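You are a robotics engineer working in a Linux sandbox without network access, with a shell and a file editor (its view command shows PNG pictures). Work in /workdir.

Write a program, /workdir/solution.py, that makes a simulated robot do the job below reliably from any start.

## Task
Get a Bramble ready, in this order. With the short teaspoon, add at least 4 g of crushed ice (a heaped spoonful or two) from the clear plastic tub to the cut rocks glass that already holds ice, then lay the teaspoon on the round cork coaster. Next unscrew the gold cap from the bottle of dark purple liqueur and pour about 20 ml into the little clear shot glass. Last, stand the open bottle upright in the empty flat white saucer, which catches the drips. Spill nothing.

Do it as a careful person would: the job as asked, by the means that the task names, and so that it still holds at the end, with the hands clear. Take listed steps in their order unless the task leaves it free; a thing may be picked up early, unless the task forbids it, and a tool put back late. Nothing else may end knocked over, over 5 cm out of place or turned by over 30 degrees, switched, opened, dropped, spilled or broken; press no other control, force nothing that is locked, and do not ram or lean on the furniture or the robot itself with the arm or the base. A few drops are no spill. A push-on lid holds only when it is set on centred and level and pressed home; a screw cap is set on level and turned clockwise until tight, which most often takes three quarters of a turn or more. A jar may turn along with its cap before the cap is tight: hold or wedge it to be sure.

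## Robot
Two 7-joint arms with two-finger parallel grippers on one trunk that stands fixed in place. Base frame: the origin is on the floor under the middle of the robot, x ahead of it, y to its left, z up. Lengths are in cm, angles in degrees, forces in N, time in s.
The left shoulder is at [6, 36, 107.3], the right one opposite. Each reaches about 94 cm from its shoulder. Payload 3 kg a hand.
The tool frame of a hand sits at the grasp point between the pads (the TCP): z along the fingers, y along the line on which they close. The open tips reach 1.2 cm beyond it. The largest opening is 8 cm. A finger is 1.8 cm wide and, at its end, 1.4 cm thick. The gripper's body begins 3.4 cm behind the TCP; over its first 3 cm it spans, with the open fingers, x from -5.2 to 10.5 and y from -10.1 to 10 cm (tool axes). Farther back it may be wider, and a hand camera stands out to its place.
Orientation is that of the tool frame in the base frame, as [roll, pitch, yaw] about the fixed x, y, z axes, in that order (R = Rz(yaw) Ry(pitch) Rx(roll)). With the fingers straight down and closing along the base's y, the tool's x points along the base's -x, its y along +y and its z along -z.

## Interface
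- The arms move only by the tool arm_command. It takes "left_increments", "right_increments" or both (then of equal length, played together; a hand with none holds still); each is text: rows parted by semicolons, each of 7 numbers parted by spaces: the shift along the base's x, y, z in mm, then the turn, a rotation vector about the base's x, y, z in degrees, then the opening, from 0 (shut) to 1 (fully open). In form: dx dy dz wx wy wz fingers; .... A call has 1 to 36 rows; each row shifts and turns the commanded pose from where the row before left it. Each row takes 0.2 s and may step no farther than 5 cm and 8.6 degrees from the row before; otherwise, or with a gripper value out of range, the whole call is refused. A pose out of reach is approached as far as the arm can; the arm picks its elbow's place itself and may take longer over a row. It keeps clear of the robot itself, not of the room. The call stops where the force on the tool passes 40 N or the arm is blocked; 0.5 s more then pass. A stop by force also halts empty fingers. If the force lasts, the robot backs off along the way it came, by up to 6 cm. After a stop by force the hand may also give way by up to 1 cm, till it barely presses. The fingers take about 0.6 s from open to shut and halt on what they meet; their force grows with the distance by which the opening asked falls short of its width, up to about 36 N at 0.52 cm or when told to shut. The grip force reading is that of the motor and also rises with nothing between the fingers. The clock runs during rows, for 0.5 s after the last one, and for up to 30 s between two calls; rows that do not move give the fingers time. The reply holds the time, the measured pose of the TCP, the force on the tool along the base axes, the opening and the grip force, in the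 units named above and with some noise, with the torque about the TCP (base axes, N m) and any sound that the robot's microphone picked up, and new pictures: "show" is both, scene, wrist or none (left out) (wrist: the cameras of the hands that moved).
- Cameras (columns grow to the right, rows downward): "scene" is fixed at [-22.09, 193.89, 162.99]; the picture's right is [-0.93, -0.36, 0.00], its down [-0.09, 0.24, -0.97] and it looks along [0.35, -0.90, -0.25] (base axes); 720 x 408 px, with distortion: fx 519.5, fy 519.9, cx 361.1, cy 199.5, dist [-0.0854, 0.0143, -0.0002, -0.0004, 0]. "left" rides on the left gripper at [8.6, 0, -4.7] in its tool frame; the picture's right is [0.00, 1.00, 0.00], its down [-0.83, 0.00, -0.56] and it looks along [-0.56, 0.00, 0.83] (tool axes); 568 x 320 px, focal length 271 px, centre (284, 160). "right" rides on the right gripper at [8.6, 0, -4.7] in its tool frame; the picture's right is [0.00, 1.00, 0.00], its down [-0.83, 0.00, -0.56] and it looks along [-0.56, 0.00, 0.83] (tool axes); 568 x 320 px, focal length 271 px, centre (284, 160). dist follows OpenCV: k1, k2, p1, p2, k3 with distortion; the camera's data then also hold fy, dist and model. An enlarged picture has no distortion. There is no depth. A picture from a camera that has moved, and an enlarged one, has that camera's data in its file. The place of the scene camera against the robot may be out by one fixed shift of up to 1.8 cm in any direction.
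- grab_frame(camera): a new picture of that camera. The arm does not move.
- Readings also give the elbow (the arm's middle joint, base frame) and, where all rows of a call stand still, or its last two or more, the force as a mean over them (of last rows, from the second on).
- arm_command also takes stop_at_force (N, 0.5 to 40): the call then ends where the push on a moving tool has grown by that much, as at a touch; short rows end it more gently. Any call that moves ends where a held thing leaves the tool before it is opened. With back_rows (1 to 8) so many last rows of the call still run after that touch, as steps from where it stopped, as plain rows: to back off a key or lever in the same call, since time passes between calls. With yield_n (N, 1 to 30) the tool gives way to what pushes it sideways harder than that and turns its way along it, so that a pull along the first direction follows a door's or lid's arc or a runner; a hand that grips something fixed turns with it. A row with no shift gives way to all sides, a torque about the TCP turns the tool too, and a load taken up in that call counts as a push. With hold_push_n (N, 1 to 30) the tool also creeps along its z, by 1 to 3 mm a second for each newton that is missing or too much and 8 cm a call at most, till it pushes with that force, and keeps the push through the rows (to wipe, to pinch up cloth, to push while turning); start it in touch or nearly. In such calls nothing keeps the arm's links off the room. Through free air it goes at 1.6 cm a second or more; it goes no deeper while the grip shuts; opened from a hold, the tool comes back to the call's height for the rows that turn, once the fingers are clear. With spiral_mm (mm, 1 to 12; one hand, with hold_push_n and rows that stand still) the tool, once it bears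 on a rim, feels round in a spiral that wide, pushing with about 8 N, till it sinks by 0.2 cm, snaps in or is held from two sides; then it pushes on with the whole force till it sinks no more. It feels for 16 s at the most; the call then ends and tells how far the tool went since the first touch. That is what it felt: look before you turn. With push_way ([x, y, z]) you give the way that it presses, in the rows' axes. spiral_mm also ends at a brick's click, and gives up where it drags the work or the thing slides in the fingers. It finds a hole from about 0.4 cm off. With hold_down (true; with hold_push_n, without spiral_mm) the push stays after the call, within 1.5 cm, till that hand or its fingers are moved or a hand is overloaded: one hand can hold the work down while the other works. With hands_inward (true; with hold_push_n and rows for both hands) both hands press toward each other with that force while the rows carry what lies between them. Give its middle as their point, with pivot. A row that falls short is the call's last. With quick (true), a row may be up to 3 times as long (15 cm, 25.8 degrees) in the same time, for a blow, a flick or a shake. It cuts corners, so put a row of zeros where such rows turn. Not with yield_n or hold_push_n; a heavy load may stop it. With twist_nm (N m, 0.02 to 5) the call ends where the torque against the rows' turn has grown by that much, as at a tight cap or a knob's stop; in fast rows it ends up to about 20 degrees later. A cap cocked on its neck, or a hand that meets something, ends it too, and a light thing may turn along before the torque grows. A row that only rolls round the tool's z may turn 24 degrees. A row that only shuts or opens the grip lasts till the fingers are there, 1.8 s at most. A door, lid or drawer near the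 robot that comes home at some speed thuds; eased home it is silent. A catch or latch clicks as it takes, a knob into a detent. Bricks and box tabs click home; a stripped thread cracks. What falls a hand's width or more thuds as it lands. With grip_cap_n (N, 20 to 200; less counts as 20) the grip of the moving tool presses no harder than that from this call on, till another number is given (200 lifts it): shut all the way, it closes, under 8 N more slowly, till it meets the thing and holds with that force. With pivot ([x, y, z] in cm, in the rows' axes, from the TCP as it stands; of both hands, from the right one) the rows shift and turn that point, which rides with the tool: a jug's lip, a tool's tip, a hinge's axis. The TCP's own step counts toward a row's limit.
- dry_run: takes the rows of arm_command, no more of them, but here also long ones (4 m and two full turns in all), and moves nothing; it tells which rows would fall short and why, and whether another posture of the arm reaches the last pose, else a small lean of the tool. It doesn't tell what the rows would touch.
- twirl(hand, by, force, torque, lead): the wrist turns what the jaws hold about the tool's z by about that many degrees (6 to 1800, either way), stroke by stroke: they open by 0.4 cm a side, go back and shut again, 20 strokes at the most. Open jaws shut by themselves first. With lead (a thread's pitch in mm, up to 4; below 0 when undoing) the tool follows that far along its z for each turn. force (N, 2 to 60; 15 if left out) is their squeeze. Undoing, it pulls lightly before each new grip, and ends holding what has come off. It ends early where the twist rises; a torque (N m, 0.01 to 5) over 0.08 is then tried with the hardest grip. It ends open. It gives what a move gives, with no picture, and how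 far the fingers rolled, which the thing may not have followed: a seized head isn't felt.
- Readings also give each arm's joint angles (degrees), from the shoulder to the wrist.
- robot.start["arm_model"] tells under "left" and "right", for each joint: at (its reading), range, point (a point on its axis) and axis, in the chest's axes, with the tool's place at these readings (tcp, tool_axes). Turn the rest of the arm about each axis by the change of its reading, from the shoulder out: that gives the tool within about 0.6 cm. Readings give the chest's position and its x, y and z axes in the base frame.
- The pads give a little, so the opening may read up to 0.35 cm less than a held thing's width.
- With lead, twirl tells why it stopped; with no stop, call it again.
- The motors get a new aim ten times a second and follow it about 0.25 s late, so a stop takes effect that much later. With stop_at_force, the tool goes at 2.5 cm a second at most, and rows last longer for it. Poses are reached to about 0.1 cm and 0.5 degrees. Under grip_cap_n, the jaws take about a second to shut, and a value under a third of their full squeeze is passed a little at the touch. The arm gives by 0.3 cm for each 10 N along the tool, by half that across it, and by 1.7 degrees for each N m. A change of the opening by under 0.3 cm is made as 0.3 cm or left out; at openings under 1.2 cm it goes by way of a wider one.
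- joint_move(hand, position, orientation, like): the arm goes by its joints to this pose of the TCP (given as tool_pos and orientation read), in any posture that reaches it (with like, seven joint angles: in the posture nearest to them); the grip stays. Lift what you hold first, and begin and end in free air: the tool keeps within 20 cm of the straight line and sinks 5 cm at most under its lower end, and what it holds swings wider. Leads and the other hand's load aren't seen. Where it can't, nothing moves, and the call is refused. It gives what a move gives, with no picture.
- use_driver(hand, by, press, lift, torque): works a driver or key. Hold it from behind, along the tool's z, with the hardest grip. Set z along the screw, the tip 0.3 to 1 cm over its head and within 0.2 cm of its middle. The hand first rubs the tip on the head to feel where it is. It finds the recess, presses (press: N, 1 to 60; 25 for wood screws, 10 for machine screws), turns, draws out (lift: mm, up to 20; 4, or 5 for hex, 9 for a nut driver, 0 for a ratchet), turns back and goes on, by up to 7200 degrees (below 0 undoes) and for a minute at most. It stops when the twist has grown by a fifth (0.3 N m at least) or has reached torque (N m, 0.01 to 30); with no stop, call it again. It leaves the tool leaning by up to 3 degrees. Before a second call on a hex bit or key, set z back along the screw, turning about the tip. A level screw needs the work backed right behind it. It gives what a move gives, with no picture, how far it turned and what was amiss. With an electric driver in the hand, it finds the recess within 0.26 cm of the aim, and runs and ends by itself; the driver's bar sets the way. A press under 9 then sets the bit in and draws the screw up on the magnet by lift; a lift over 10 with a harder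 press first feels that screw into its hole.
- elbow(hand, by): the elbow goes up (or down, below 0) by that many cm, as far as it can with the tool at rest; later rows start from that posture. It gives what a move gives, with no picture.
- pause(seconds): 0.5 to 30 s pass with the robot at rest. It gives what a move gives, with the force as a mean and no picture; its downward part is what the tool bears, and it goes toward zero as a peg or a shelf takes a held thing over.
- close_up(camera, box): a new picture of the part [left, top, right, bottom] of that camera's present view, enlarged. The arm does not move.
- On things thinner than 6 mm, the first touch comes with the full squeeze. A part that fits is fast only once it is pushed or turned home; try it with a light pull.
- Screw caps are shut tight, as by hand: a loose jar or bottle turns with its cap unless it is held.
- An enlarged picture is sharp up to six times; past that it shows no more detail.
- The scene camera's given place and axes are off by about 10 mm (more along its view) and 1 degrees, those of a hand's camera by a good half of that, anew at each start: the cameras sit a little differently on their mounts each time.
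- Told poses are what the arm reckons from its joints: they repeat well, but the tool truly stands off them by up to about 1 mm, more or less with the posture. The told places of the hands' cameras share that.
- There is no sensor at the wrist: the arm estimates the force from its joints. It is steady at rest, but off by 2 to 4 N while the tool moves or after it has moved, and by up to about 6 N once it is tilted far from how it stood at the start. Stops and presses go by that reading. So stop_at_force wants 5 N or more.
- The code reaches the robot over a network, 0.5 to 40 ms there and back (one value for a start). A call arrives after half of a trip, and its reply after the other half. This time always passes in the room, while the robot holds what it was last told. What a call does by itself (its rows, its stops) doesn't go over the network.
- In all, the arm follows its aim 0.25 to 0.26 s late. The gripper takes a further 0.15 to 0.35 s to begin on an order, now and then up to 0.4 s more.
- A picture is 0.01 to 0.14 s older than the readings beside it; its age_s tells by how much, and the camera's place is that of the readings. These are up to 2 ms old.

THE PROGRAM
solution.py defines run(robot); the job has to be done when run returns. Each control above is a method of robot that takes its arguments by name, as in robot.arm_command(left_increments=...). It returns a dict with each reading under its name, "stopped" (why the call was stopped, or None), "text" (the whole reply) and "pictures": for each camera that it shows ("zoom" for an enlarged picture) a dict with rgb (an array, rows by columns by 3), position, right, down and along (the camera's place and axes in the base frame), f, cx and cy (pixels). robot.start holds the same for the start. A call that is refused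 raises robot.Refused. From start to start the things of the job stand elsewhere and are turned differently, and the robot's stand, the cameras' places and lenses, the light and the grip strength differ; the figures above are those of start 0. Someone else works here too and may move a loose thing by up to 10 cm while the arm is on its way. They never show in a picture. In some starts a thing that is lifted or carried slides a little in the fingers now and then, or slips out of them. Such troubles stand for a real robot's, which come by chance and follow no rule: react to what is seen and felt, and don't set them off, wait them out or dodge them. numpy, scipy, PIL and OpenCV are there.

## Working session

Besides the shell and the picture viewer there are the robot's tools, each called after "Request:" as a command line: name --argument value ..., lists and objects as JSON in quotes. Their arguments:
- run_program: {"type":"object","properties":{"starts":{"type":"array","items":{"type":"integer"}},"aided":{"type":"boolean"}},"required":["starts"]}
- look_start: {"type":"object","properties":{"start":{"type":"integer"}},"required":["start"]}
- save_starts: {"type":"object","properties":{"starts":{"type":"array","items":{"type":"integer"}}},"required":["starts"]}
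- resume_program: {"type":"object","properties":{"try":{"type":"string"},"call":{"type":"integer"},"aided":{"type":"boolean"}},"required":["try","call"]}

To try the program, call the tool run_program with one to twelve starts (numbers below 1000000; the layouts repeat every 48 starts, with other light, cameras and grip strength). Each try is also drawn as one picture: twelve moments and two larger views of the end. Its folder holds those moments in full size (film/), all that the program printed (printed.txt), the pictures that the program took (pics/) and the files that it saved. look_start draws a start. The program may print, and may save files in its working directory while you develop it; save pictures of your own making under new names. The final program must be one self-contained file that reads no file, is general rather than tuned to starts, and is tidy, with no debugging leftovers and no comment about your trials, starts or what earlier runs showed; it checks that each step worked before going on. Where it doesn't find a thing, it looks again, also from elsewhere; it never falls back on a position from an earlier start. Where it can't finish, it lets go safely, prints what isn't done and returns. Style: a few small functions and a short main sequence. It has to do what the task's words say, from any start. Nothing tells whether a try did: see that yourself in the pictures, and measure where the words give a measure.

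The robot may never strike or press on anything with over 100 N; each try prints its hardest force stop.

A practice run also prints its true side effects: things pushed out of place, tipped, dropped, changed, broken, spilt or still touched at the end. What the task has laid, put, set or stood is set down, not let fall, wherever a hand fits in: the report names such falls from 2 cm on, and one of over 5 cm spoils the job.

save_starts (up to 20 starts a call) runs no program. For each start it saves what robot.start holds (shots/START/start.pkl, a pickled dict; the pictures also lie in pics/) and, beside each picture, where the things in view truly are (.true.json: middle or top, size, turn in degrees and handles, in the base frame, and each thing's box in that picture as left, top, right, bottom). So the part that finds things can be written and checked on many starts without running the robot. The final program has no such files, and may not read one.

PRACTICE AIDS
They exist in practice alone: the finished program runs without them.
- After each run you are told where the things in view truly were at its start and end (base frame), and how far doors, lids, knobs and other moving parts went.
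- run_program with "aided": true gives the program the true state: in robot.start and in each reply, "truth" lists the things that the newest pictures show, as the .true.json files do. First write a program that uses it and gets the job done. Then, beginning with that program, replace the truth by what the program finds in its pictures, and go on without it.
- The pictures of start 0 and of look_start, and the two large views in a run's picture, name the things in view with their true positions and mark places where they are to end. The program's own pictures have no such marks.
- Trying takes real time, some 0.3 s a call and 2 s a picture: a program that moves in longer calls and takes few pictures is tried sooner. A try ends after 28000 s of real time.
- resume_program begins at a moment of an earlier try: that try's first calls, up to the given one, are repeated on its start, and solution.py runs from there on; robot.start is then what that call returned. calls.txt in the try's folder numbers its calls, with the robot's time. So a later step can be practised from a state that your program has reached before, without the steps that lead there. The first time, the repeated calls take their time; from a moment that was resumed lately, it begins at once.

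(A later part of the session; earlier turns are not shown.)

```bash
cd /workdir && ls && wc -l dev/*.py && cat build.sh build_aided.sh && cat dev/p3_job.py
```

```text
build.sh
build_aided.sh
dev
dev_bak1
dev_bak2
ed.py
last.sh
lay.py
lay2.py
mockall.sh
mont.py
pics
runs
sh.py
shots
solution.py
start0
t1.py
t10.py
t11.py
t12.py
t13.py
t14.py
t15.py
t16.py
t17.py
t18.py
t19.py
t2.py
t20.py
t21.py
t22.py
t23.py
t24.py
t25.py
t26.py
t27.py
t28.py
t29.py
t3.py
t30.py
t31.py
t32.py
t33.py
t34.py
t35.py
t36.py
t37.py
t38.py
t39.py
t4.py
t40.py
t41.py
t42.py
t43.py
t44.py
t45.py
t46.py
t47.py
t48.py
t49.py
t5.py
t50.py
t51.py
t52.py
t53.py
t54.py
t55.py
t56.py
t57.py
t58.py
t59.py
t6.py
t60.py
t61.py
t7.py
t8.py
t9.py
v
    49 dev/base0.py
    61 dev/base1.py
    14 dev/data.py
    13 dev/devrun.py
    21 dev/e1.py
    24 dev/e2.py
    39 dev/e3.py
    31 dev/e4.py
    27 dev/e5.py
    39 dev/e6.py
    28 dev/e7.py
    20 dev/e8.py
     5 dev/e9.py
    14 dev/io_.py
    39 dev/kin.py
    80 dev/mock.py
   415 dev/p1_motion.py
    74 dev/p2_camera.py
   202 dev/p2b_vision.py
   142 dev/p2c_looks.py
   489 dev/p3_job.py
    84 dev/spy.py
    36 dev/stub.py
    86 dev/stub_vision.py
    35 dev/trace.py
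  2067 total
cat dev/p1_motion.py dev/p2_camera.py dev/p2b_vision.py dev/p2c_looks.py dev/p3_job.py > solution.py
cat dev/p1_motion.py dev/p2_camera.py dev/p2b_vision.py dev/p2c_looks.py dev/p3_job.py dev/trace.py dev/spy.py > solution.py


# ---------------------------------------------------------------- picking and placing

def approach(arm, name, ways_to, skip=(), looks=1, gently=False):
    """Follow the best path to a thing through its first poses and look from each, as it may be moved.

    ways_to gives the paths to a place, and their dislike. Returns the path's index and the path, fitted to where the thing is now.
    """
    confirmed = False
    for _ in range(5):
        expected = arm.bar.places[name]
        index = (arm.glide if gently else arm.reach)(*ways_to(expected), skip)
        path = ways_to(expected)[0][index]
        for stage in range(looks):
            if stage:
                arm.follow([path[stage]], pace=2.0)
            seen, place = sight(snapshot(arm), name), arm.bar.places[name]
            if not (seen or confirmed) or apart(place, expected) > 1.2 or swing(place[2], expected[2]) > 6:
                break
            path = ways_to(place)[0][index]
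        else:
            return index, path
        if stage:
            arm.follow(path[stage - 1::-1], pace=2.0)
        confirmed = not seen and apart(find(arm.bar, name), expected) < 1.2
        if not seen and not arm.other.held:
            arm.other.park()
    raise Setback(f"the {name} does not stay in one place")


def close_on(arm, name, widths):
    arm.grip(0.0)
    if not widths[0] < arm.read("width") < widths[1]:
        arm.grip(min(1.0, widths[1] / 8 + 0.2))
        raise Setback(f"the fingers missed the {name}")


def set_down(arm, pose, opening):
    """Lower the load to this pose of the tool, feel for the touch, and let go."""
    arm.follow([raised(pose, 1.5)], pace=2.0, stop_at_force=15)
    for force in (5, 8, 12):
        rows = int((arm.pose[0][2] - pose[0][2] + 0.7) / 0.12) + 1
        if not arm.play([(0, 0, -1.2, 0, 0, 0)] * rows, stop_at_force=force) or arm.pose[0][2] < pose[0][2] + 0.35:
            break
    if arm.pose[0][2] > pose[0][2] + 1.0:
        raise Setback(f"something is in the way of the {arm.held}")
    arm.forget_load()
    arm.grip(opening)


def put_aside(arm, poses, dislike, opening):
    """Put the load down at the easiest of these poses of the tool."""
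    set_down(arm, poses[arm.reach([[raised(pose, 12), pose] for pose in poses], dislike)], opening)
    arm.rise()


# ---------------------------------------------------------------- the ice

# Holds on the teaspoon: how far from its middle toward the bowl, the hand's turn and lean, and a cost.
WORKING_HOLDS = [(along, 0, lean, abs(along + 2.3) / 3 + abs(lean - 36) / 40) for along in (-2.3, -1.5, -3.2) for lean in (36, 25)]
SHIFTING_HOLDS = [(along, turn, lean, cost + abs(lean - 15) / 100) for along, cost in ((1.0, 3), (-2.3, 3), (-5, 3.3), (4.65, 3.6))
                  for turn in (0, 180) for lean in (-10, 0, 15, 30, 40)]
SKEW_HOLDS = [(along, turn + skew, lean, 4 + abs(skew) / 30 + abs(lean - 15) / 100) for along in (-2.3, -5)
              for turn in (0, 180) for skew in (-60, -40, -20, 20, 40, 60) for lean in (0, 20, 40)]
HANDLE_FLAT = 0.3

# A stroke through the ice: the bowl's advance, its height over the ice and its pitch.
STROKE = [(-3.5, 1.1, 40), (-1.5, -1.6, 40), (0, -2.4, 33), (0.6, -1.8, 25), (0.6, 0.6, 20)]
SHALLOWEST_ICE = 4.4

# The same for emptying the spoon, from the middle of the rocks glass's foot.
TIPPING = [(-0.9, 13.5, 0), (-1.0, 11.9, 30), (-0.6, 11.7, 86)]


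def spoon_grasp(place, hold):
    along, turn, lean, _ = hold
    return over(place, 1.4 + abs(lean) / 130) + along * toward(place[2]), tool_axes(place[2] + turn, lean)


def spoon_in_grip(place, hold):
    """Where the teaspoon lies once the closing fingers have turned it square to them."""
    yaw = place[2] + (hold[1] + 90) % 180 - 90
    return (*(over(place) + hold[0] * (toward(place[2]) - toward(yaw)))[:2], yaw)


def spoon_room(bar, place):
    """How far the teaspoon would be at this place from other things, and from the counter's edge."""
    balls = np.array([(*(over(place) + along * toward(place[2])), 1.5) for along in range(-7, 8, 2)])
    return min(gaps(balls, bar.blocks(["teaspoon"])).min(), *(bar.along_and_depth(end)[1] - 1 for end in balls[[0, -1]]))


def bowl_at(arm, point, heading, pitch, aslant=0):
    """The tool's pose that has the teaspoon's bowl at the point, and tipped forward or so much aslant."""
    return arm.carrying(point, spin(UP, heading) @ spin(toward(90 + aslant), pitch), BOWL)


def spoon_landing(arm, place, height, pitch):
    """The tool's pose that brings the teaspoon to rest at a place, on its bowl first if it is pitched."""
    return bowl_at(arm, over(place, height) + spin(UP, place[2]) @ BOWL, place[2], pitch)


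def put_spoon_aside(arm):
    """Lay the teaspoon nearby, where there is room to take its handle for scooping."""
    bar, here = arm.bar, arm.load_place
    places = [(*spot[:2], here[2] + turn) for spot in bar.free_spots(here, 30, 2.5) for turn in range(0, 360, 20)]
    options = [(place, pitch) for place in places if spoon_room(bar, place) > 1.5
               and gaps(placed(HAND_BALLS, *spoon_grasp(place, WORKING_HOLDS[0])), bar.blocks()).min() > 2.2 for pitch in (0, 18)]
    put_aside(arm, [spoon_landing(arm, place, 0, pitch) for place, pitch in options],
              [apart(place, here) / 30 + swing(place[2], here[2]) / 400 + pitch / 9 for place, pitch in options], 0.3 + arm.read("width") / 8)


def take_spoon(arm):
    """Take the teaspoon by its handle; where the hand has no room for that, first lay it elsewhere."""
    holds = WORKING_HOLDS + SHIFTING_HOLDS + SKEW_HOLDS

    def grasps(place):
        return ([[raised(spoon_grasp(place, hold), up) for up in (13, 5, 0)] for hold in holds],
                [np.inf if hold in SKEW_HOLDS and spoon_room(arm.bar, spoon_in_grip(place, hold)) < -1 else hold[3] for hold in holds])

    for _ in range(3):
        arm.grip(0.6)
        index, (*_, grasp) = approach(arm, "teaspoon", grasps, skip=["teaspoon"], looks=2)
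        place, by_bowl = spoon_in_grip(arm.bar.places["teaspoon"], holds[index]), holds[index][0] > 3
        arm.grip(0.6 if by_bowl or holds[index] in SKEW_HOLDS else 0.35)
        with suppress(Setback):
            arm.follow([grasp], pace=0.5, stop_at_force=10)
        close_on(arm, "teaspoon", (2.2, 3.2) if by_bowl else (0.1, 1.3))
        arm.note_load("teaspoon", over(place), spin(UP, place[2]))
        arm.follow([raised(grasp, 13)], pace=2.0)
        if index < len(WORKING_HOLDS):
            return
        put_spoon_aside(arm)
    raise Setback("there is no room to take the teaspoon's handle")


def check_spoon(arm):
    """Hold the empty teaspoon over the bare counter, to see how it sits in the fingers now."""
    if arm.read("width") < HANDLE_FLAT:
        raise Setback("the teaspoon has turned on edge")
    position, axes = arm.load_pose
    here = position + axes @ BOWL
    options = list(product(arm.bar.free_spots(here, 25, 6), (0, -40, 40)))
    with suppress(Setback):
        arm.glide([[bowl_at(arm, over(spot, 13.5), bearing(axes[:, 0]) + turn, 0)] for spot, turn in options],
                  [apart(spot, here) / 20 + abs(turn) / 100 for spot, turn in options], pace=4.0)
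    refit(arm, snapshot(arm), "empty bowl", (1, 0, 0.15), (2.0, 20, 0.5))


def scoop(arm, sites):
    """Fill the spoon at the best of the sites: points on the ice, in the tub's own axes. Returns that site."""
    options = list(product([site for site in sites if site[2] > SHALLOWEST_ICE - 1], (0, 180), (0, -20, 20), (0, 8)))

    def strokes(tub):
        paths = []
        for site, way, slant, steeper in options:
            point, heading = over(tub) + spin(UP, tub[2]) @ np.maximum(site, (-9, -9, SHALLOWEST_ICE)), tub[2] + way + slant
            lifted = over(point + 0.6 * toward(heading), 13)
            paths.append([bowl_at(arm, over(point - 3.5 * toward(heading), 18), heading, 10),
                          bowl_at(arm, over(point - 3.5 * toward(heading), 13), heading, 40)]
                         + [bowl_at(arm, point + s * toward(heading) + z * UP, heading, pitch + steeper) for s, z, pitch in STROKE]
                         + [bowl_at(arm, lifted - 2 * UP, heading, 20), bowl_at(arm, lifted, heading, 0)])
        return paths, [-site[2] / 2 + abs(slant) / 100 + steeper / 10 for site, _, slant, steeper in options]

    index, path = approach(arm, "tub", strokes, looks=2)
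    arm.follow(path[2:3], pace=2.0, stop_at_force=15)
    with suppress(Setback):
        arm.follow(path[3:-2], pace=0.5, stop_at_force=15)
    arm.follow(path[-2:], pace=1.0)
    return options[index][0]


def tip_into_glass(arm):
    """Empty the spoon into the rocks glass; returns how many spoonfuls went in."""
    turns = list(product(range(-240, 241, 30), range(-60, 61, 20), (0, -35, 35)))
    position, axes = arm.load_pose

    def tips(glass):
        halfway, heading = over((position + axes @ BOWL + over(glass)) / 2, 13.5), bearing(axes[:, 0])
        paths = [[bowl_at(arm, halfway, heading + before / 2, 0)] for before, _, _ in turns]
        for (path, (before, during, aslant)), (advance, height, pitch) in product(zip(paths, turns), TIPPING):
            way = heading + before + during * pitch / 86
            path.append(bowl_at(arm, over(glass, height) + advance * toward(way + aslant), way, pitch, aslant))
        return paths, np.abs(turns) @ (1 / 900, 1 / 900, 1 / 60)

    _, path = approach(arm, "rocks glass", tips, gently=True)
    load = spoonfuls(arm)
    arm.follow(path[1:], pace=1.5)
    arm.act("pause", seconds=0.7)
    arm.follow(path[2:0:-1])
    return max(0.0, load - spoonfuls(arm))


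def add_ice(bar):
    arm = bar.arm_for("teaspoon", bar.places["tub"])
    if not arm.held:
        arm.other.park()
        bar.ice_sites = ice_sites(arm)
        take_spoon(arm)
    for _ in range(3):
        check_spoon(arm)
        taken = scoop(arm, bar.ice_sites)
        bar.ice_sites = [site - UP * (apart(site, taken) < 2.5) for site in bar.ice_sites]
        bar.spoonfuls += tip_into_glass(arm)
        if bar.spoonfuls > 1.5:
            return
    raise Setback("the spoon brings up too little ice")


def lay_spoon(bar):
    arm = bar.arm_for("teaspoon", bar.places["tub"])
    if not arm.held:
        take_spoon(arm)
    check_spoon(arm)
    options = list(product(range(0, 360, 20), (0, 9, 18)))

    def landings(coaster):
        poses = [spoon_landing(arm, (*(over(coaster) - 0.6 * toward(heading))[:2], heading), 0.5, pitch) for heading, pitch in options]
        return [[raised(pose, 13), raised(pose, 4), pose] for pose in poses], [pitch / 9 for _, pitch in options]

    _, (above, _, landing) = approach(arm, "coaster", landings, skip=["coaster"], looks=2)
    set_down(arm, landing, 0.35)
    arm.follow([above])
    if apart(find(bar, "teaspoon", arm), find(bar, "coaster", arm)) > 2.5:
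        raise Setback("the teaspoon is not on the coaster")
    arm.park()


# ---------------------------------------------------------------- the liqueur

MEASURE = 20.0
LIP = np.array([0.0, 0.0, 22.3])
CARRY_HEIGHT = 11.5


def take_bottle(bar):
    """Take the bottle round its body from the side, unless it is held already; returns the arm that holds it."""
    arm = bar.arm_for("bottle", np.add(bar.places.get("bottle", 0), bar.places["saucer"]) / 2)
    options = list(product(range(0, 360, 15), (9.3, 10.5)))

    def grasps(place):
        return ([[(over(place, height + up) - back * toward(heading), tool_axes(heading, 88))
                  for back, up in ((9.3, 9), (5.3, 6), (2.8, 5), (0.3, 0))] for heading, height in options],
                [(height - 9.3) / 4 for _, height in options])

    if not arm.held:
        arm.other.park()
        arm.grip(1.0)
        index, path = approach(arm, "bottle", grasps, skip=["bottle"], looks=3)
        arm.follow(path[-1:], pace=0.7, stop_at_force=12)
        close_on(arm, "bottle", (5.4, 6.3))
        arm.note_load("bottle", over(bar.places["bottle"]), spin(UP, options[index][0]))
    return arm


def upright(arm, point, heading):
    return arm.carrying(point, spin(UP, heading))


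def carry_bottle(arm, spots, dislike, skip=()):
    """Carry the bottle upright to above the easiest of these spots; returns the tool's pose down there."""
    here, paths, costs = arm.load_place, [], []
    for (spot, cost), height, turn, early in product(zip(spots, dislike), (3.5, 7.5, CARRY_HEIGHT), range(-160, 161, 20), (0, 0.6)):
        paths.append([upright(arm, over(here, height), here[2] + early * turn),
                      upright(arm, over(spot, height), here[2] + turn), upright(arm, over(spot, 0.5), here[2] + turn)])
        costs.append(cost + height / 30 + abs(turn) / 400 + early / 3)
    return raised(paths[arm.glide(paths, costs, skip)][2], -0.5)


def carry_bottle_aside(arm, near):
    spots = sorted(arm.bar.free_spots(near, 40, 5), key=lambda spot: apart(spot, near))[:30:3]
    return carry_bottle(arm, spots, np.linspace(0, 0.6, len(spots)))


def release_bottle(arm, landing):
    set_down(arm, landing, 1.0)
    position, axes = arm.pose
    arm.follow([(position - back * toward(bearing(axes[:, 2])) + up * UP, axes) for back, up in ((2.5, 2), (6, 4), (9, 9))], pace=1.5)


def reach_for_cap(helper):
    """Bring the open fingers round the cap, after a look at it from two sides."""
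    holder = helper.other
    options = list(product(range(0, 360, 30), (-70, 70)))

    def descents(cap):
        return [[(cap + up * UP, tool_axes(heading + share * turn, 0)) for up, share in ((10, 1), (10, 0), (1.5, 0))] for heading, turn in options]

    expected = holder.load_pose[0] + 20.6 * holder.load_pose[1][:, 2]
    helper.grip(0.7)
    index = helper.reach(descents(expected), others=holder.balls()[0, :-len(LOAD_BALLS["bottle"])])
    first = snapshot(helper)
    helper.follow(descents(expected)[index][1:2])
    cap, score = shifted([first, snapshot(helper)], "cap", expected, np.eye(3), (1.6, 1.6, 2), 0.2)
    if score < CLEARLY:
        raise Setback("the cap is not to be seen")
    holder.note_load("bottle", holder.load_pose[0] + cap - expected, holder.load_pose[1])
    helper.follow(descents(cap)[index][1:2])
    helper.follow(descents(cap)[index][2:], pace=0.5, stop_at_force=10)


def uncap(bar):
    """One hand holds the bottle just clear of the counter, and the other unscrews the cap."""
    holder = take_bottle(bar)
    helper, here = holder.other, holder.load_place
    spots = sorted((spot for spot in bar.free_spots(here, 60, 5) if apart(spot, helper.shoulder) < 64), key=lambda spot: apart(spot, here))[:30:3]
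    between = over((holder.shoulder + helper.shoulder) / 2 + (45, 0, 0))
    holder.follow([raised(carry_bottle(holder, [*spots, between], [*np.linspace(0, 0.6, len(spots)), 3]), 0.6)], pace=1.5)
    reach_for_cap(helper)
    with suppress(Setback):
        for _ in range(3):
            helper.act("twirl", hand=helper.name, by=-720, force=30, torque=1.5, lead=-3)
            if 2.5 < helper.read("width") < 3.25:
                helper.opening = 0.0
                helper.follow([raised(helper.pose, 4)], pace=0.6, stop_at_force=12)
                helper.note_load("cap", helper.pose[0] - 1.5 * UP, spin(UP, bearing(helper.pose[1][:, 0])))
                return
    helper.grip(0.7)
    raise Setback("the cap does not come off")


def put_cap_aside(arm):
    spots = [spot for spot in arm.bar.free_spots(arm.pose[0], 45, 4) if apart(spot, arm.bar.places["shot glass"]) > 12]
    options = list(product(spots, ((180, 0), (120, 0), (240, 0), (0, 20))))
    put_aside(arm, [(over(spot, 1.5 + lean / 40), tool_axes(bearing(spot - arm.shoulder) + turn, lean)) for spot, (turn, lean) in options],
              [(apart(spot, arm.shoulder) + apart(spot, arm.pose[0]) + lean) / 40 for spot, (_, lean) in options], 0.6)


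def put_cap_away(bar):
    for arm in bar.arms:
        if arm.held == "cap":
            try:
                put_cap_aside(arm)
            except Setback:
                arm.park()
                if arm.other.held:
                    carry_bottle_aside(arm.other, bar.places["saucer"])
                raise
            arm.park()


def pouring_pose(arm, glass, way, tilt, lift=0.0):
    """The tool's pose for a way to pour: the neck's heading, the hand's turn from it, and spare height."""
    heading, turn, spare = way
    sine, cosine = np.sin(np.radians(tilt)), np.cos(np.radians(tilt))
    lip = over(glass, max(8.4, 2.4 + 22.3 * cosine + 3 * sine) + spare + lift) - toward(heading) * (0.3 + max(0, 60 - tilt) / 5)
    return arm.carrying(lip, spin(toward(heading + 90), tilt) @ spin(UP, heading + turn), LIP)


def plan_pour(holder, glass):
    """A way to pour for which the other hand's camera can see the glass: the way, its path and that view."""
    watcher, centre, here = holder.other, over(glass, 3.5), holder.load_place
    ways = list(product(range(0, 360, 15), range(-45, 46, 15), (0, 1.5)))
    paths = [[upright(holder, over(here, CARRY_HEIGHT), here[2])]
             + [pouring_pose(holder, glass, way, tilt, lift) for tilt, lift in ((0, 9), (30, 5), (60, 1), (75, 0), (95, 0))]
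             for way in ways]
    across = bearing(watcher.shoulder - holder.shoulder)
    dislike = np.array([abs(turn) / 100 + lift / 4 + swing(heading, across) / 250 for heading, turn, lift in ways])
    for plan in holder.straight_way(paths, dislike):
        heading, others = ways[plan[0]][0], holder.balls(plan[1][-3:]).reshape(-1, 4)
        views = [view for view in product((22, 30, 42), range(0, 360, 15), (15, 25, 35))
                 if swing(view[1], heading) > 50 and clear_sight(watcher, view_pose(centre, *view), centre, "shot glass", others[:6])]
        awkward = [abs(swing(way, heading) - 100) / 100 + distance / 60 + down / 60 for distance, way, down in views]
        look = watcher.plan([[view_pose(centre, *view)] for view in views], awkward, others=others)
        if look:
            return ways[plan[0]], paths[plan[0]], view_pose(centre, *views[look[0]])
    raise Setback("there is no room to pour")


def trickle(holder, watcher, glass, way, tilt):
    """Tilt the bottle on little by little while the level rises, and tilt it back at the measure."""
    bar, first, settled = holder.bar, close_up(watcher, over(glass, 5), 6.5), False
    brightness, fit, depth = wall_brightness(first, glass), locate([first], "shot glass", glass, (0.6, 0.6))[1], bar.depth_poured
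    while tilt < 94:
        picture = close_up(watcher, over(glass, 5), 6.5)
        if bar.depth_poured == depth and locate([picture], "shot glass", glass, (0.6, 0.6))[1] < 0.6 * fit:
            raise Setback("the shot glass has been moved")
        darkening, before = brightness - wall_brightness(picture, glass), millilitres(bar.depth_poured)
        bar.depth_poured = depth + dark_depth(darkening)
        volume = millilitres(bar.depth_poured)
        if settled and volume > MEASURE - 2.5:
            return
        settled = volume + 0.7 * (volume - before) > MEASURE - 1
        step = -5 if settled else 0 if volume - before > 1.5 else 0.2 if (darkening > 0.35).mean() > 0.003 else 0.5
        if holder.play(holder.legs([pouring_pose(holder, glass, way, tilt + step)], pouring_pose(holder, glass, way, tilt))):
            raise Setback("the bottle has met something")
        if settled:
            holder.act("pause", seconds=1.0)
        tilt += step
    raise Setback("the level in the shot glass does not rise")


def pour(bar):
    holder = take_bottle(bar)
    watcher, glass = holder.other, find(bar, "shot glass")
    watcher.park()
    way, path, view = plan_pour(holder, glass)
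    holder.follow(path[:4] + [pouring_pose(holder, glass, way, 70)], pace=2.0)
    try:
        if apart(find(bar, "shot glass"), glass) > 1.2:
            raise Setback("the shot glass is not under the bottle")
        watcher.park()
        watcher.reach([[view]])
        refit(holder, snapshot(watcher), "neck", UP, (2.5, 10, 0.1))
        holder.follow([pouring_pose(holder, glass, way, 74)], pace=1.0)
        trickle(holder, watcher, glass, way, 74)
    finally:
        holder.follow([pouring_pose(holder, glass, way, 70)], pace=2.0)
        watcher.park()
        holder.follow(path[3:0:-1], pace=2.0)


def stand_bottle(bar):
    holder = take_bottle(bar)
    expected = bar.places["saucer"]
    position, axes = carry_bottle(holder, [expected], [0], skip=["saucer"])
    moved = over(find(bar, "saucer")) - over(expected)
    if np.linalg.norm(moved) > 1.5:
        raise Setback("the saucer has been moved")
    release_bottle(holder, (position + moved + 0.6 * UP, axes))
    if apart(find(bar, "bottle", holder), find(bar, "saucer", holder.other)) > 2.5:
        raise Setback("the bottle is not in the saucer")
    for arm in bar.arms:
        arm.park()


# ---------------------------------------------------------------- the job

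STEPS = {
    "looking the counter over": survey,
    "adding the ice": add_ice,
    "laying the teaspoon on the coaster": lay_spoon,
    "unscrewing the cap": uncap,
    "putting the cap down": put_cap_away,
    "pouring the liqueur": pour,
    "standing the bottle in the saucer": stand_bottle,
}


def recover(bar, thoroughly):
    """After a setback: clear the empty hands away, and look for what has slipped out of them, or for everything."""
    lost = [arm.held for arm in bar.arms if arm.held and arm.read("width") < 0.07]
    for arm in bar.arms:
        if arm.held in lost:
            arm.forget_load()
        if not arm.held:
            arm.park()
    for name in list(bar.places) if thoroughly else lost:
        with suppress(Setback):
            find(bar, name)
    for arm in bar.arms:
        if arm.held == "teaspoon" and (arm.read("width") < HANDLE_FLAT or spoonfuls(arm) < 0.8):
            put_spoon_aside(arm)
        if not arm.held:
            arm.park()


def persist(bar, step):
    """Try a step a few times; returns whether it was done."""
    for attempt in range(5):
        try:
            if attempt:
                recover(bar, thoroughly=attempt == 2)
            step(bar)
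            return True
        except Setback as setback:
            print(f"Setback: {setback}.")
    return False


def let_go(bar):
    """Put down whatever the hands hold, and clear them away."""
    for arm in sorted(bar.arms, key=lambda arm: arm.held == "bottle"):
        with suppress(Setback):
            if arm.held == "bottle":
                release_bottle(arm, carry_bottle_aside(arm, arm.load_place))
            elif arm.held:
                (put_cap_aside if arm.held == "cap" else put_spoon_aside)(arm)
            arm.park()


def run(robot):
    bar = Bar(robot)
    for done, step in enumerate(STEPS.values()):
        if not persist(bar, step):
            let_go(bar)
            print("Not done:", ", ".join(list(STEPS)[done:]) + ".")
            return
    print(f"Done: the ice is in, and {millilitres(bar.depth_poured):.0f} ml are poured.")
```

```bash
cd /workdir && cat dev/p1_motion.py
```

```text
"""Get a Bramble ready: spoon ice into the rocks glass, then pour a shot of liqueur.

Lengths are in cm and angles in degrees, in the base frame. A pose is (position, axes),
a path is a list of poses, and a thing's place on the counter is (x, y, yaw).
"""
from contextlib import suppress
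from itertools import product

import cv2
import numpy as np
from scipy.optimize import least_squares
from scipy.spatial.distance import cdist
from scipy.spatial.transform import Rotation

COUNTER = 90.0
TRAVEL_HEIGHT = 33.0
LEAST_BEND = 20.0
UP = np.array([0.0, 0.0, 1.0])

# Half length, half width, corner radius and height of each thing.
SHAPES = {
    "tub": (8.9, 6.3, 2.3, 8.6),
    "rocks glass": (4.1, 4.1, 4.1, 9.6),
    "teaspoon": (7.0, 1.45, 1.45, 1.4),
    "coaster": (5.0, 5.0, 5.0, 0.6),
    "bottle": (3.0, 3.0, 3.0, 22.6),
    "shot glass": (2.5, 2.5, 2.5, 6.0),
    "saucer": (6.8, 6.8, 6.8, 1.8),
    "cap": (1.55, 1.55, 1.55, 2.0),
}

# The hand camera's place and its right, down and along axes, in the tool frame.
CAMERA_PLACE = np.array([8.6, 0.0, -4.7])
CAMERA_AXES = np.array([[0.0, 1.0, 0.0], [-0.827, 0.0, -0.562], [-0.562, 0.0, 0.827]])

# Balls (x, y, z, radius) in the tool frame that cover the gripper's body, camera and wrist.
HAND_BALLS = np.array(
    [(x, y, -4.5, 1.0) for x in (-0.9, 0.9) for y in np.linspace(-9.2, 9.2, 9)]
    + [(0, y, -7.6, 3.2 - abs(y) / 12) for y in np.linspace(-7.8, 7.8, 7)]
    + [(-3.6, 0, -5.6, 2.0), (8.4, 0, -5.6, 2.1), (5, 0, -7.5, 1.2), (5, 5, -13, 2.8)]
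    + [(0, 0, z, 5.2) for z in (-13, -17, -21, -25)])
NO_BALLS = np.zeros((0, 4))

# Balls that cover what is carried, about the middle of its foot.
LOAD_BALLS = {
    "teaspoon": np.array([(5.6, 0, 1.2, 1.3), (3.7, 0, 1.2, 1.3)] + [(x, 0, 1.1 + x / 8, 0.5) for x in range(-7, 3)]),
    "bottle": np.array([(0, 0, z, 3.0) for z in (3, 5.5, 8, 10.5, 12.5)] + [(0, 0, z, 1.45) for z in (17, 19, 21)]
                       + [(2.2 * np.cos(a), 2.2 * np.sin(a), 0.8, 0.9) for a in np.arange(8) * np.pi / 4]),
    "cap": np.array([(0, 0, 1.0, 1.6)]),
}

# Elbow-up postures from which the inverse kinematics sets out, one for each way of the wrist.
POSTURES = np.array([(0, 10, 0, 100, j5, 70, j7) for j5 in (-100, 0, 100) for j7 in (-150, -45, 60)], float)


class Setback(Exception):
    """A step did not go as it should."""


# ---------------------------------------------------------------- geometry

def spin(axis, angle):
    return Rotation.from_rotvec(np.multiply.outer(angle, np.asarray(axis, float)), degrees=True).as_matrix()


def toward(heading):
    return np.array([np.cos(np.radians(heading)), np.sin(np.radians(heading)), 0.0])


def bearing(vector):
    return np.degrees(np.arctan2(vector[1], vector[0]))


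def swing(a, b):
    """The smaller angle between two headings."""
    return abs((a - b + 180) % 360 - 180)


def over(place, height=0.0):
    return np.array([place[0], place[1], COUNTER + height])


def apart(a, b):
    return np.hypot(a[0] - b[0], a[1] - b[1])


def raised(pose, by):
    return pose[0] + by * UP, pose[1]


def placed(balls, position, axes):
    """Balls given in a frame's own axes, for one or many poses of that frame."""
    centres = position[..., None, :] + balls[:, :3] @ np.swapaxes(axes, -1, -2)
    return np.concatenate([centres, np.broadcast_to(balls[:, 3:], (*centres.shape[:-1], 1))], -1)


def tool_axes(heading, lean):
    """The camera's side faces the heading; the fingers swing that way from straight down by lean."""
    return spin(UP, heading) @ spin((0, 1, 0), -lean) @ np.diag([1.0, -1.0, -1.0])


def view_pose(point, distance, heading, down):
    """The camera looks along the heading and down at the point, which shows clear of the fingers."""
    axes = tool_axes(heading + 180, down - 63)
    sight = np.cos(np.radians(down)) * toward(heading) - np.sin(np.radians(down)) * UP
    return point - distance * sight - axes @ CAMERA_PLACE, axes


def gaps(balls, blocks):
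    """The distance from each ball to the nearest block. The tub and the rocks glass count by their walls only."""
    least = np.full(balls.shape[:-1], 99.0)
    for name, (x, y, yaw), (length, width, corner, height) in blocks:
        local = np.abs((balls[..., :2] - (x, y)) @ spin(UP, yaw)[:2, :2]) - (length - corner, width - corner)
        side = np.linalg.norm(np.maximum(local, 0), axis=-1) + np.minimum(local.max(-1), 0) - corner
        top = balls[..., 2] - COUNTER - height
        if name in ("tub", "rocks glass"):
            side = np.maximum(side, -side - 0.8 + 0.1 * np.minimum(top, 0))
        gap = np.hypot(np.maximum(side, 0), np.maximum(top, 0)) + np.minimum(np.maximum(side, top), 0)
        least = np.minimum(least, gap - balls[..., 3])
    return least


# ---------------------------------------------------------------- the arms

class Linkage:
    """Kinematics of one arm, for many postures at once."""

    def __init__(self, start, name):
        model, chest = start["arm_model"][name], np.array(start["chest axes"])
        self.zero = np.array(model["at"])
        self.low, self.high = np.array(model["range"]).T
        self.low[3] = LEAST_BEND
        self.points = np.array(model["point"]) @ chest + start["chest position"]
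        self.axes = np.array(model["axis"]) @ chest
        self.tcp = np.array(model["tcp"]) @ chest + start["chest position"]
        self.tool = Rotation.from_matrix((np.array(model["tool_axes"]) @ chest).T).as_matrix()

    def forward(self, q):
        """The tool's position and axes, the joints' points, and the Jacobian (30 cm weigh as a radian)."""
        turn, shift, points, axes = np.tile(np.eye(3), (len(q), 1, 1)), np.zeros((len(q), 3)), [], []
        for j in range(7):
            points.append(turn @ self.points[j] + shift)
            axes.append(turn @ self.axes[j])
            turn = turn @ spin(self.axes[j], q[:, j] - self.zero[j])
            shift = points[j] - turn @ self.points[j]
        tcp, points, axes = turn @ self.tcp + shift, np.stack(points, 1), np.stack(axes, 1)
        jacobian = np.concatenate([np.cross(axes, tcp[:, None] - points) / 30, axes], 2).transpose(0, 2, 1)
        return tcp, turn @ self.tool, points, jacobian

    def solve(self, q, position, axes, rounds, power):
        """The postures near q that reach the poses, and whether they do.

        The elbow gives way to keep the joints from their limits: only near them if the power is high.
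        """
        for left in range(rounds, -1, -1):
            tcp, tool, _, jacobian = self.forward(q)
            twist = Rotation.from_matrix(axes @ tool.transpose(0, 2, 1)).as_rotvec()
            error = np.concatenate([(position - tcp) / 30, twist], 1)[..., None]
            if left == 0:
                return q, np.linalg.norm(error[..., 0], axis=1) < 0.01
            drift = -0.3 * (left > 2) * ((2 * q - self.low - self.high) / (self.high - self.low))[..., None] ** power
            back = jacobian.transpose(0, 2, 1)
            step = (drift + back @ np.linalg.solve(jacobian @ back + 0.002 * np.eye(6), error - jacobian @ drift))[..., 0]
            step /= np.maximum(1, np.abs(step).max(1, keepdims=True) / 0.4)
            q = np.clip(q + np.degrees(step), self.low, self.high)


class Arm:
    """One arm with its gripper and camera."""

    def __init__(self, bar, name):
        self.bar, self.name = bar, name
        self.linkage = Linkage(bar.robot.start, name)
        self.shoulder = self.linkage.points[0]
        self.opening = 1.0
        self.held, self.hold = None, None
        self.camera_error = np.zeros(6)

    def read(self, what):
        return np.array(self.bar.reading[f"{self.name}_{what}"], float)

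    @property
    def other(self):
        return next(arm for arm in self.bar.arms if arm is not self)

    @property
    def pose(self):
        return self.read("tool_pos"), Rotation.from_euler("xyz", self.read("orientation"), degrees=True).as_matrix()

    @property
    def load_pose(self):
        position, axes = self.pose
        return position + axes @ self.hold[0], axes @ self.hold[1]

    @property
    def load_place(self):
        position, axes = self.load_pose
        return position[0], position[1], bearing(axes[:, 0])

    def forget_load(self):
        """Record that the load has left the hand, and is on the counter below it."""
        self.bar.places[self.held], self.held = self.load_place, None

    def note_load(self, name, position, axes):
        """Record that the hand holds this thing, which has this pose now."""
        tcp, tool = self.pose
        self.held, self.hold = name, (tool.T @ (position - tcp), tool.T @ axes)
        self.bar.places.pop(name, None)

    def carrying(self, position, axes, point=(0, 0, 0)):
        """The tool's pose that gives the load these axes and brings a point of it to the position."""
        tool = axes @ self.hold[1].T
        return position - axes @ point - tool @ self.hold[0], tool

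    def aloft(self, pose):
        """A pose at travelling height over this one, drawn in if it is far from the shoulder."""
        position, axes = pose
        wrist = position - 20 * axes[:, 2]
        inward = max(0.0, apart(wrist, self.shoulder) - 64) * toward(bearing(self.shoulder - wrist))
        return over(position + inward, max(TRAVEL_HEIGHT, position[2] - COUNTER)), axes

    def riding(self):
        """Balls in the tool frame that cover the hand, the fingers and the load, in that order."""
        half = self.read("width") / 2
        fingers = [(0, side * (half + r - 0.3), z, r) for side in (-1, 1) for z, r in ((0.2, 1.0), (-2.0, 1.4))]
        return np.concatenate([HAND_BALLS, fingers, placed(LOAD_BALLS[self.held], *self.hold) if self.held else NO_BALLS])

    def balls(self, q=None):
        """Balls that cover the forearm and all that rides on it, in these postures or the present one."""
        tcp, tool, points, jacobian = self.linkage.forward(self.read("joint angles")[None] if q is None else q)
        wrist, elbow = points[:, 5], points[:, 3]
        centres = np.stack([wrist + 8 * jacobian[:, 3:, 5]] + [wrist + t * (elbow - wrist) for t in np.linspace(0, 1, 5)], 1)
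        forearm = np.dstack([centres, np.broadcast_to((5, 6, 7.5, 7.5, 7, 7), centres.shape[:2])])
        return np.concatenate([forearm, placed(self.riding(), tcp, tool)], 1)

    def strain(self, q, blocks, others):
        """How near postures come to a collision, a joint's limit or a singularity; inf if too near."""
        balls = self.balls(q)
        body = balls[:, :6 + len(HAND_BALLS)]
        room = np.minimum(gaps(balls, blocks).min(1), (body[..., 2] - body[..., 3]).min(1) - COUNTER)
        elbowroom = (cdist(balls[..., :3].reshape(-1, 3), others[:, :3]) - others[:, 3]).min(1).reshape(len(q), -1)
        play = np.minimum(q - self.linkage.low, self.linkage.high - q).min(1)
        jacobian = self.linkage.forward(q)[3]
        agility = np.sqrt(np.abs(np.linalg.eigvalsh(jacobian @ jacobian.transpose(0, 2, 1))[:, 0]))
        ease = np.stack([room / 2.5, (elbowroom - balls[..., 3]).min(1) / 8, play / 30, agility / 0.3])
        return np.where(ease.min(0) > 0.12, (np.log(np.clip(ease, 0.1, 1)) ** 2).sum(0) + (q[:, 2] / 80) ** 4, np.inf)

    def rehearse(self, positions, axes, cost, jump, blocks, others):
        """Follow paths in thought: the cheapest one's index and its postures, or None if all fail."""
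        here = self.read("joint angles")
        seeds = np.vstack([here, POSTURES]) if jump else here[None]
        index, q = np.repeat(np.arange(len(cost)), len(seeds)), np.tile(seeds, (len(cost), 1))
        cost = cost[index]
        if jump:
            q, reached = self.linkage.solve(q, positions[index, 0], axes[index, 0], 22, power=3)
            cost = cost + np.where(reached, np.abs(q - here).sum(1) / 1500 + (q[:, 2] / 150) ** 2, np.inf)
            for share in np.linspace(1, 0.125, 8):
                cost = cost + (0.5 if share == 1 else 0.05) * self.strain(here + share * (q - here), blocks, others)
        trail = q[:, None]
        for k in range(1, positions.shape[1]):
            shift = positions[:, k] - positions[:, k - 1]
            twist = Rotation.from_matrix(axes[:, k] @ axes[:, k - 1].transpose(0, 2, 1)).as_rotvec()
            steps = int(max(np.linalg.norm(shift, axis=1).max() / 4, np.linalg.norm(twist, axis=1).max() / 0.3)) + 1
            for share in np.arange(1, steps + 1) / steps:
                clear = np.isfinite(cost)
                index, q, cost, trail = index[clear], q[clear], cost[clear], trail[clear]
                if not len(q):
                    return None
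                turned = Rotation.from_rotvec(share * twist[index]).as_matrix() @ axes[index, k - 1]
                q, reached = self.linkage.solve(q, positions[index, k - 1] + share * shift[index], turned, 5, power=7)
                cost = cost + np.where(reached, self.strain(q, blocks, others), np.inf) * 2 / steps / positions.shape[1]
            trail = np.concatenate([trail, q[:, None]], 1)
        best = np.argmin(cost)
        return (index[best], trail[best]) if np.isfinite(cost[best]) else None

    def plan(self, paths, dislike=0.0, skip=(), jump=True, others=None):
        """Choose an easy, clear path of little dislike: its index and the postures along it, or None.

        With jump the arm goes by its joints to a pose above the path, else in a straight line.
        """
        if not paths:
            return None
        blocks, others = self.bar.blocks(skip), self.other.balls()[0] if others is None else others
        paths = [[self.aloft(path[0]) if jump else self.pose] + path for path in paths]
        positions, axes = (np.array([[pose[part] for pose in path] for path in paths]) for part in (0, 1))
        room = gaps(placed(self.riding(), positions[:, 1:], axes[:, 1:]), blocks).min((1, 2))
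        dislike = np.where(room > 0.3, dislike + np.maximum(0, 1 - room / 2.5) ** 2, np.inf)
        order, batch = np.argsort(dislike)[:np.isfinite(dislike).sum()], 50 if jump else 400
        for first in range(0, len(order), batch):
            some = order[first:first + batch]
            found = self.rehearse(positions[some], axes[some], dislike[some], jump, blocks, others)
            if found:
                return some[found[0]], found[1]
        return None

    def act(self, control, **arguments):
        """Use one of the robot's controls; returns why it stopped early, if it did."""
        self.bar.reading = getattr(self.bar.robot, control)(**arguments)
        return self.bar.reading["stopped"]

    def increments(self, rows):
        text = "; ".join(" ".join(f"{value:.3f}" for value in (*row, self.opening)) for row in rows)
        return {f"{self.name}_increments": text}

    def legs(self, path, start=None):
        """The shift (mm) and turn that lead to each pose of the path in turn, from the start or the present pose."""
        return [np.r_[10 * (to[0] - at[0]), Rotation.from_matrix(to[1] @ at[1].T).as_rotvec(degrees=True)]
                for at, to in zip([start or self.pose] + path, path)]

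    def can_follow(self, path):
        count = 36 // len(path)
        reply = self.bar.robot.dry_run(**self.increments(np.repeat(self.legs(path), count, axis=0) / count))
        return "row " not in str(reply.get(f"{self.name} hand would fall short"))

    def play(self, rows, **stops):
        for first in range(0, len(rows), 36):
            if self.act("arm_command", **self.increments(rows[first:first + 36]), **stops):
                return self.bar.reading["stopped"]
        return None

    def follow(self, path, pace=4.0, **stops):
        """Go through the poses in straight lines, by pace cm a row at the most."""
        rows, (position, axes) = [], path[-1]
        for leg in self.legs(path):
            count = int(max(np.linalg.norm(leg[:3]) / 10 / pace, np.linalg.norm(leg[3:]) / min(8, 2 + 2 * pace))) + 1
            rows += [leg / count] * count
        stopped = self.play(rows, **stops)
        if stopped or np.linalg.norm(self.pose[0] - position) > 0.8 or np.trace(axes @ self.pose[1].T) < 2.997:
            raise Setback(f"the {self.name} arm did not get there: {stopped or 'it fell short'}")

    def grip(self, opening):
        self.opening = opening
        self.play([np.zeros(6)])

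    def rise(self):
        if self.pose[0][2] < COUNTER + TRAVEL_HEIGHT - 3:
            paths = [[raised(self.pose, lift), self.aloft(self.pose)] for lift in (12, 6, 1)]
            plan = next(self.straight_way(paths), None)
            self.follow(paths[plan[0]] if plan else next(filter(self.can_follow, paths), paths[-1]))

    def reach(self, paths, dislike=0.0, skip=(), others=None):
        """Swing over to the first pose of the easiest clear path, and return that path's index."""
        self.rise()
        dislike = np.zeros(len(paths)) + dislike
        while plan := self.plan(paths, dislike, skip, True, others):
            index, trail = plan
            position, axes = self.aloft(paths[index][0])
            with suppress(self.bar.robot.Refused):
                self.act("joint_move", hand=self.name, position=position.tolist(), like=trail[0].tolist(),
                         orientation=Rotation.from_matrix(axes).as_euler("xyz", degrees=True).tolist())
                if self.can_follow(paths[index]):
                    self.follow(paths[index][:1])
                    return index
            dislike[index] = np.inf
        raise Setback(f"the {self.name} arm has no clear way")

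    def straight_way(self, paths, dislike=0.0, skip=()):
        """The clear paths that the arm can follow from where it is, as plans, the easiest first."""
        dislike = np.zeros(len(paths)) + dislike
        while plan := self.plan(paths, dislike, skip, jump=False):
            if self.can_follow(paths[plan[0]]):
                yield plan
            dislike[plan[0]] = np.inf

    def glide(self, paths, dislike=0.0, skip=(), pace=1.7):
        """Carry a load gently through the first two poses of the easiest clear path; return its index."""
        for index, _ in self.straight_way(paths, dislike, skip):
            self.follow(paths[index][:2], pace)
            return index
        raise Setback(f"the {self.name} arm has no clear way")

    def park(self):
        """Wait high up on the arm's own side."""
        side = np.sign(self.shoulder[1])
        headings = side * np.array([35, 55, 15])
        self.reach([[(over(self.shoulder + 42 * toward(h), 42), tool_axes(h + 180, 0))] for h in headings], [0, 0.3, 0.6])


class Bar:
    """The robot, and what it knows of the counter."""

    def __init__(self, robot):
        self.robot, self.reading = robot, robot.start
        self.arms = [Arm(self, "left"), Arm(self, "right")]
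        self.places = {}
        self.edge, self.clutter = None, []
        self.ice_sites, self.spoonfuls, self.depth_poured = [], 0.0, 0.0

    def blocks(self, skip=()):
        return self.clutter + [(name, place, SHAPES[name]) for name, place in self.places.items() if name not in skip]

    def arm_for(self, name, point):
        """The arm that holds the thing, else the one nearer to the point."""
        return min(self.arms, key=lambda arm: (arm.held != name, apart(arm.shoulder, point)))

    def spot(self, along, depth):
        """The point so far to the right along the counter's front edge, and so far in from it."""
        return over(self.edge) + along * toward(self.edge[2] - 90) + depth * toward(self.edge[2])

    def along_and_depth(self, point):
        return [(over(point) - over(self.edge)) @ toward(self.edge[2] + turn) for turn in (-90, 0)]

    def fence(self, left, right):
        """Keep out of the bar tools at the back of the counter and whatever stands beyond these ends."""
        walls = [(0, 31 + 200, 1.0), (0, 34 + 200, 10.0), (0, 37 + 200, 19.0), (0, 52 + 200, 60.0),
                 (left - 200, 200, 7.0), (right + 200, 200, 2.5), (right + 203, 200, 7.0), (right + 200, 22 + 200, 16.0)]
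        self.clutter = [("clutter", (*self.spot(along, depth)[:2], self.edge[2]), (200, 200, 0, height))
                        for along, depth, height in walls]

    def free_spots(self, near, radius, margin):
        """Points on the open counter near a point, with this much room all round."""
        along, _ = self.along_and_depth(near)
        spots = np.array([self.spot(along + a, d) for a, d in product(np.arange(-radius, radius, 3), np.arange(margin + 1, 30, 3))])
        room = gaps(np.column_stack([spots, np.zeros(len(spots))]), [(n.upper(), p, s) for n, p, s in self.blocks()])
        return list(spots[room > margin])
```

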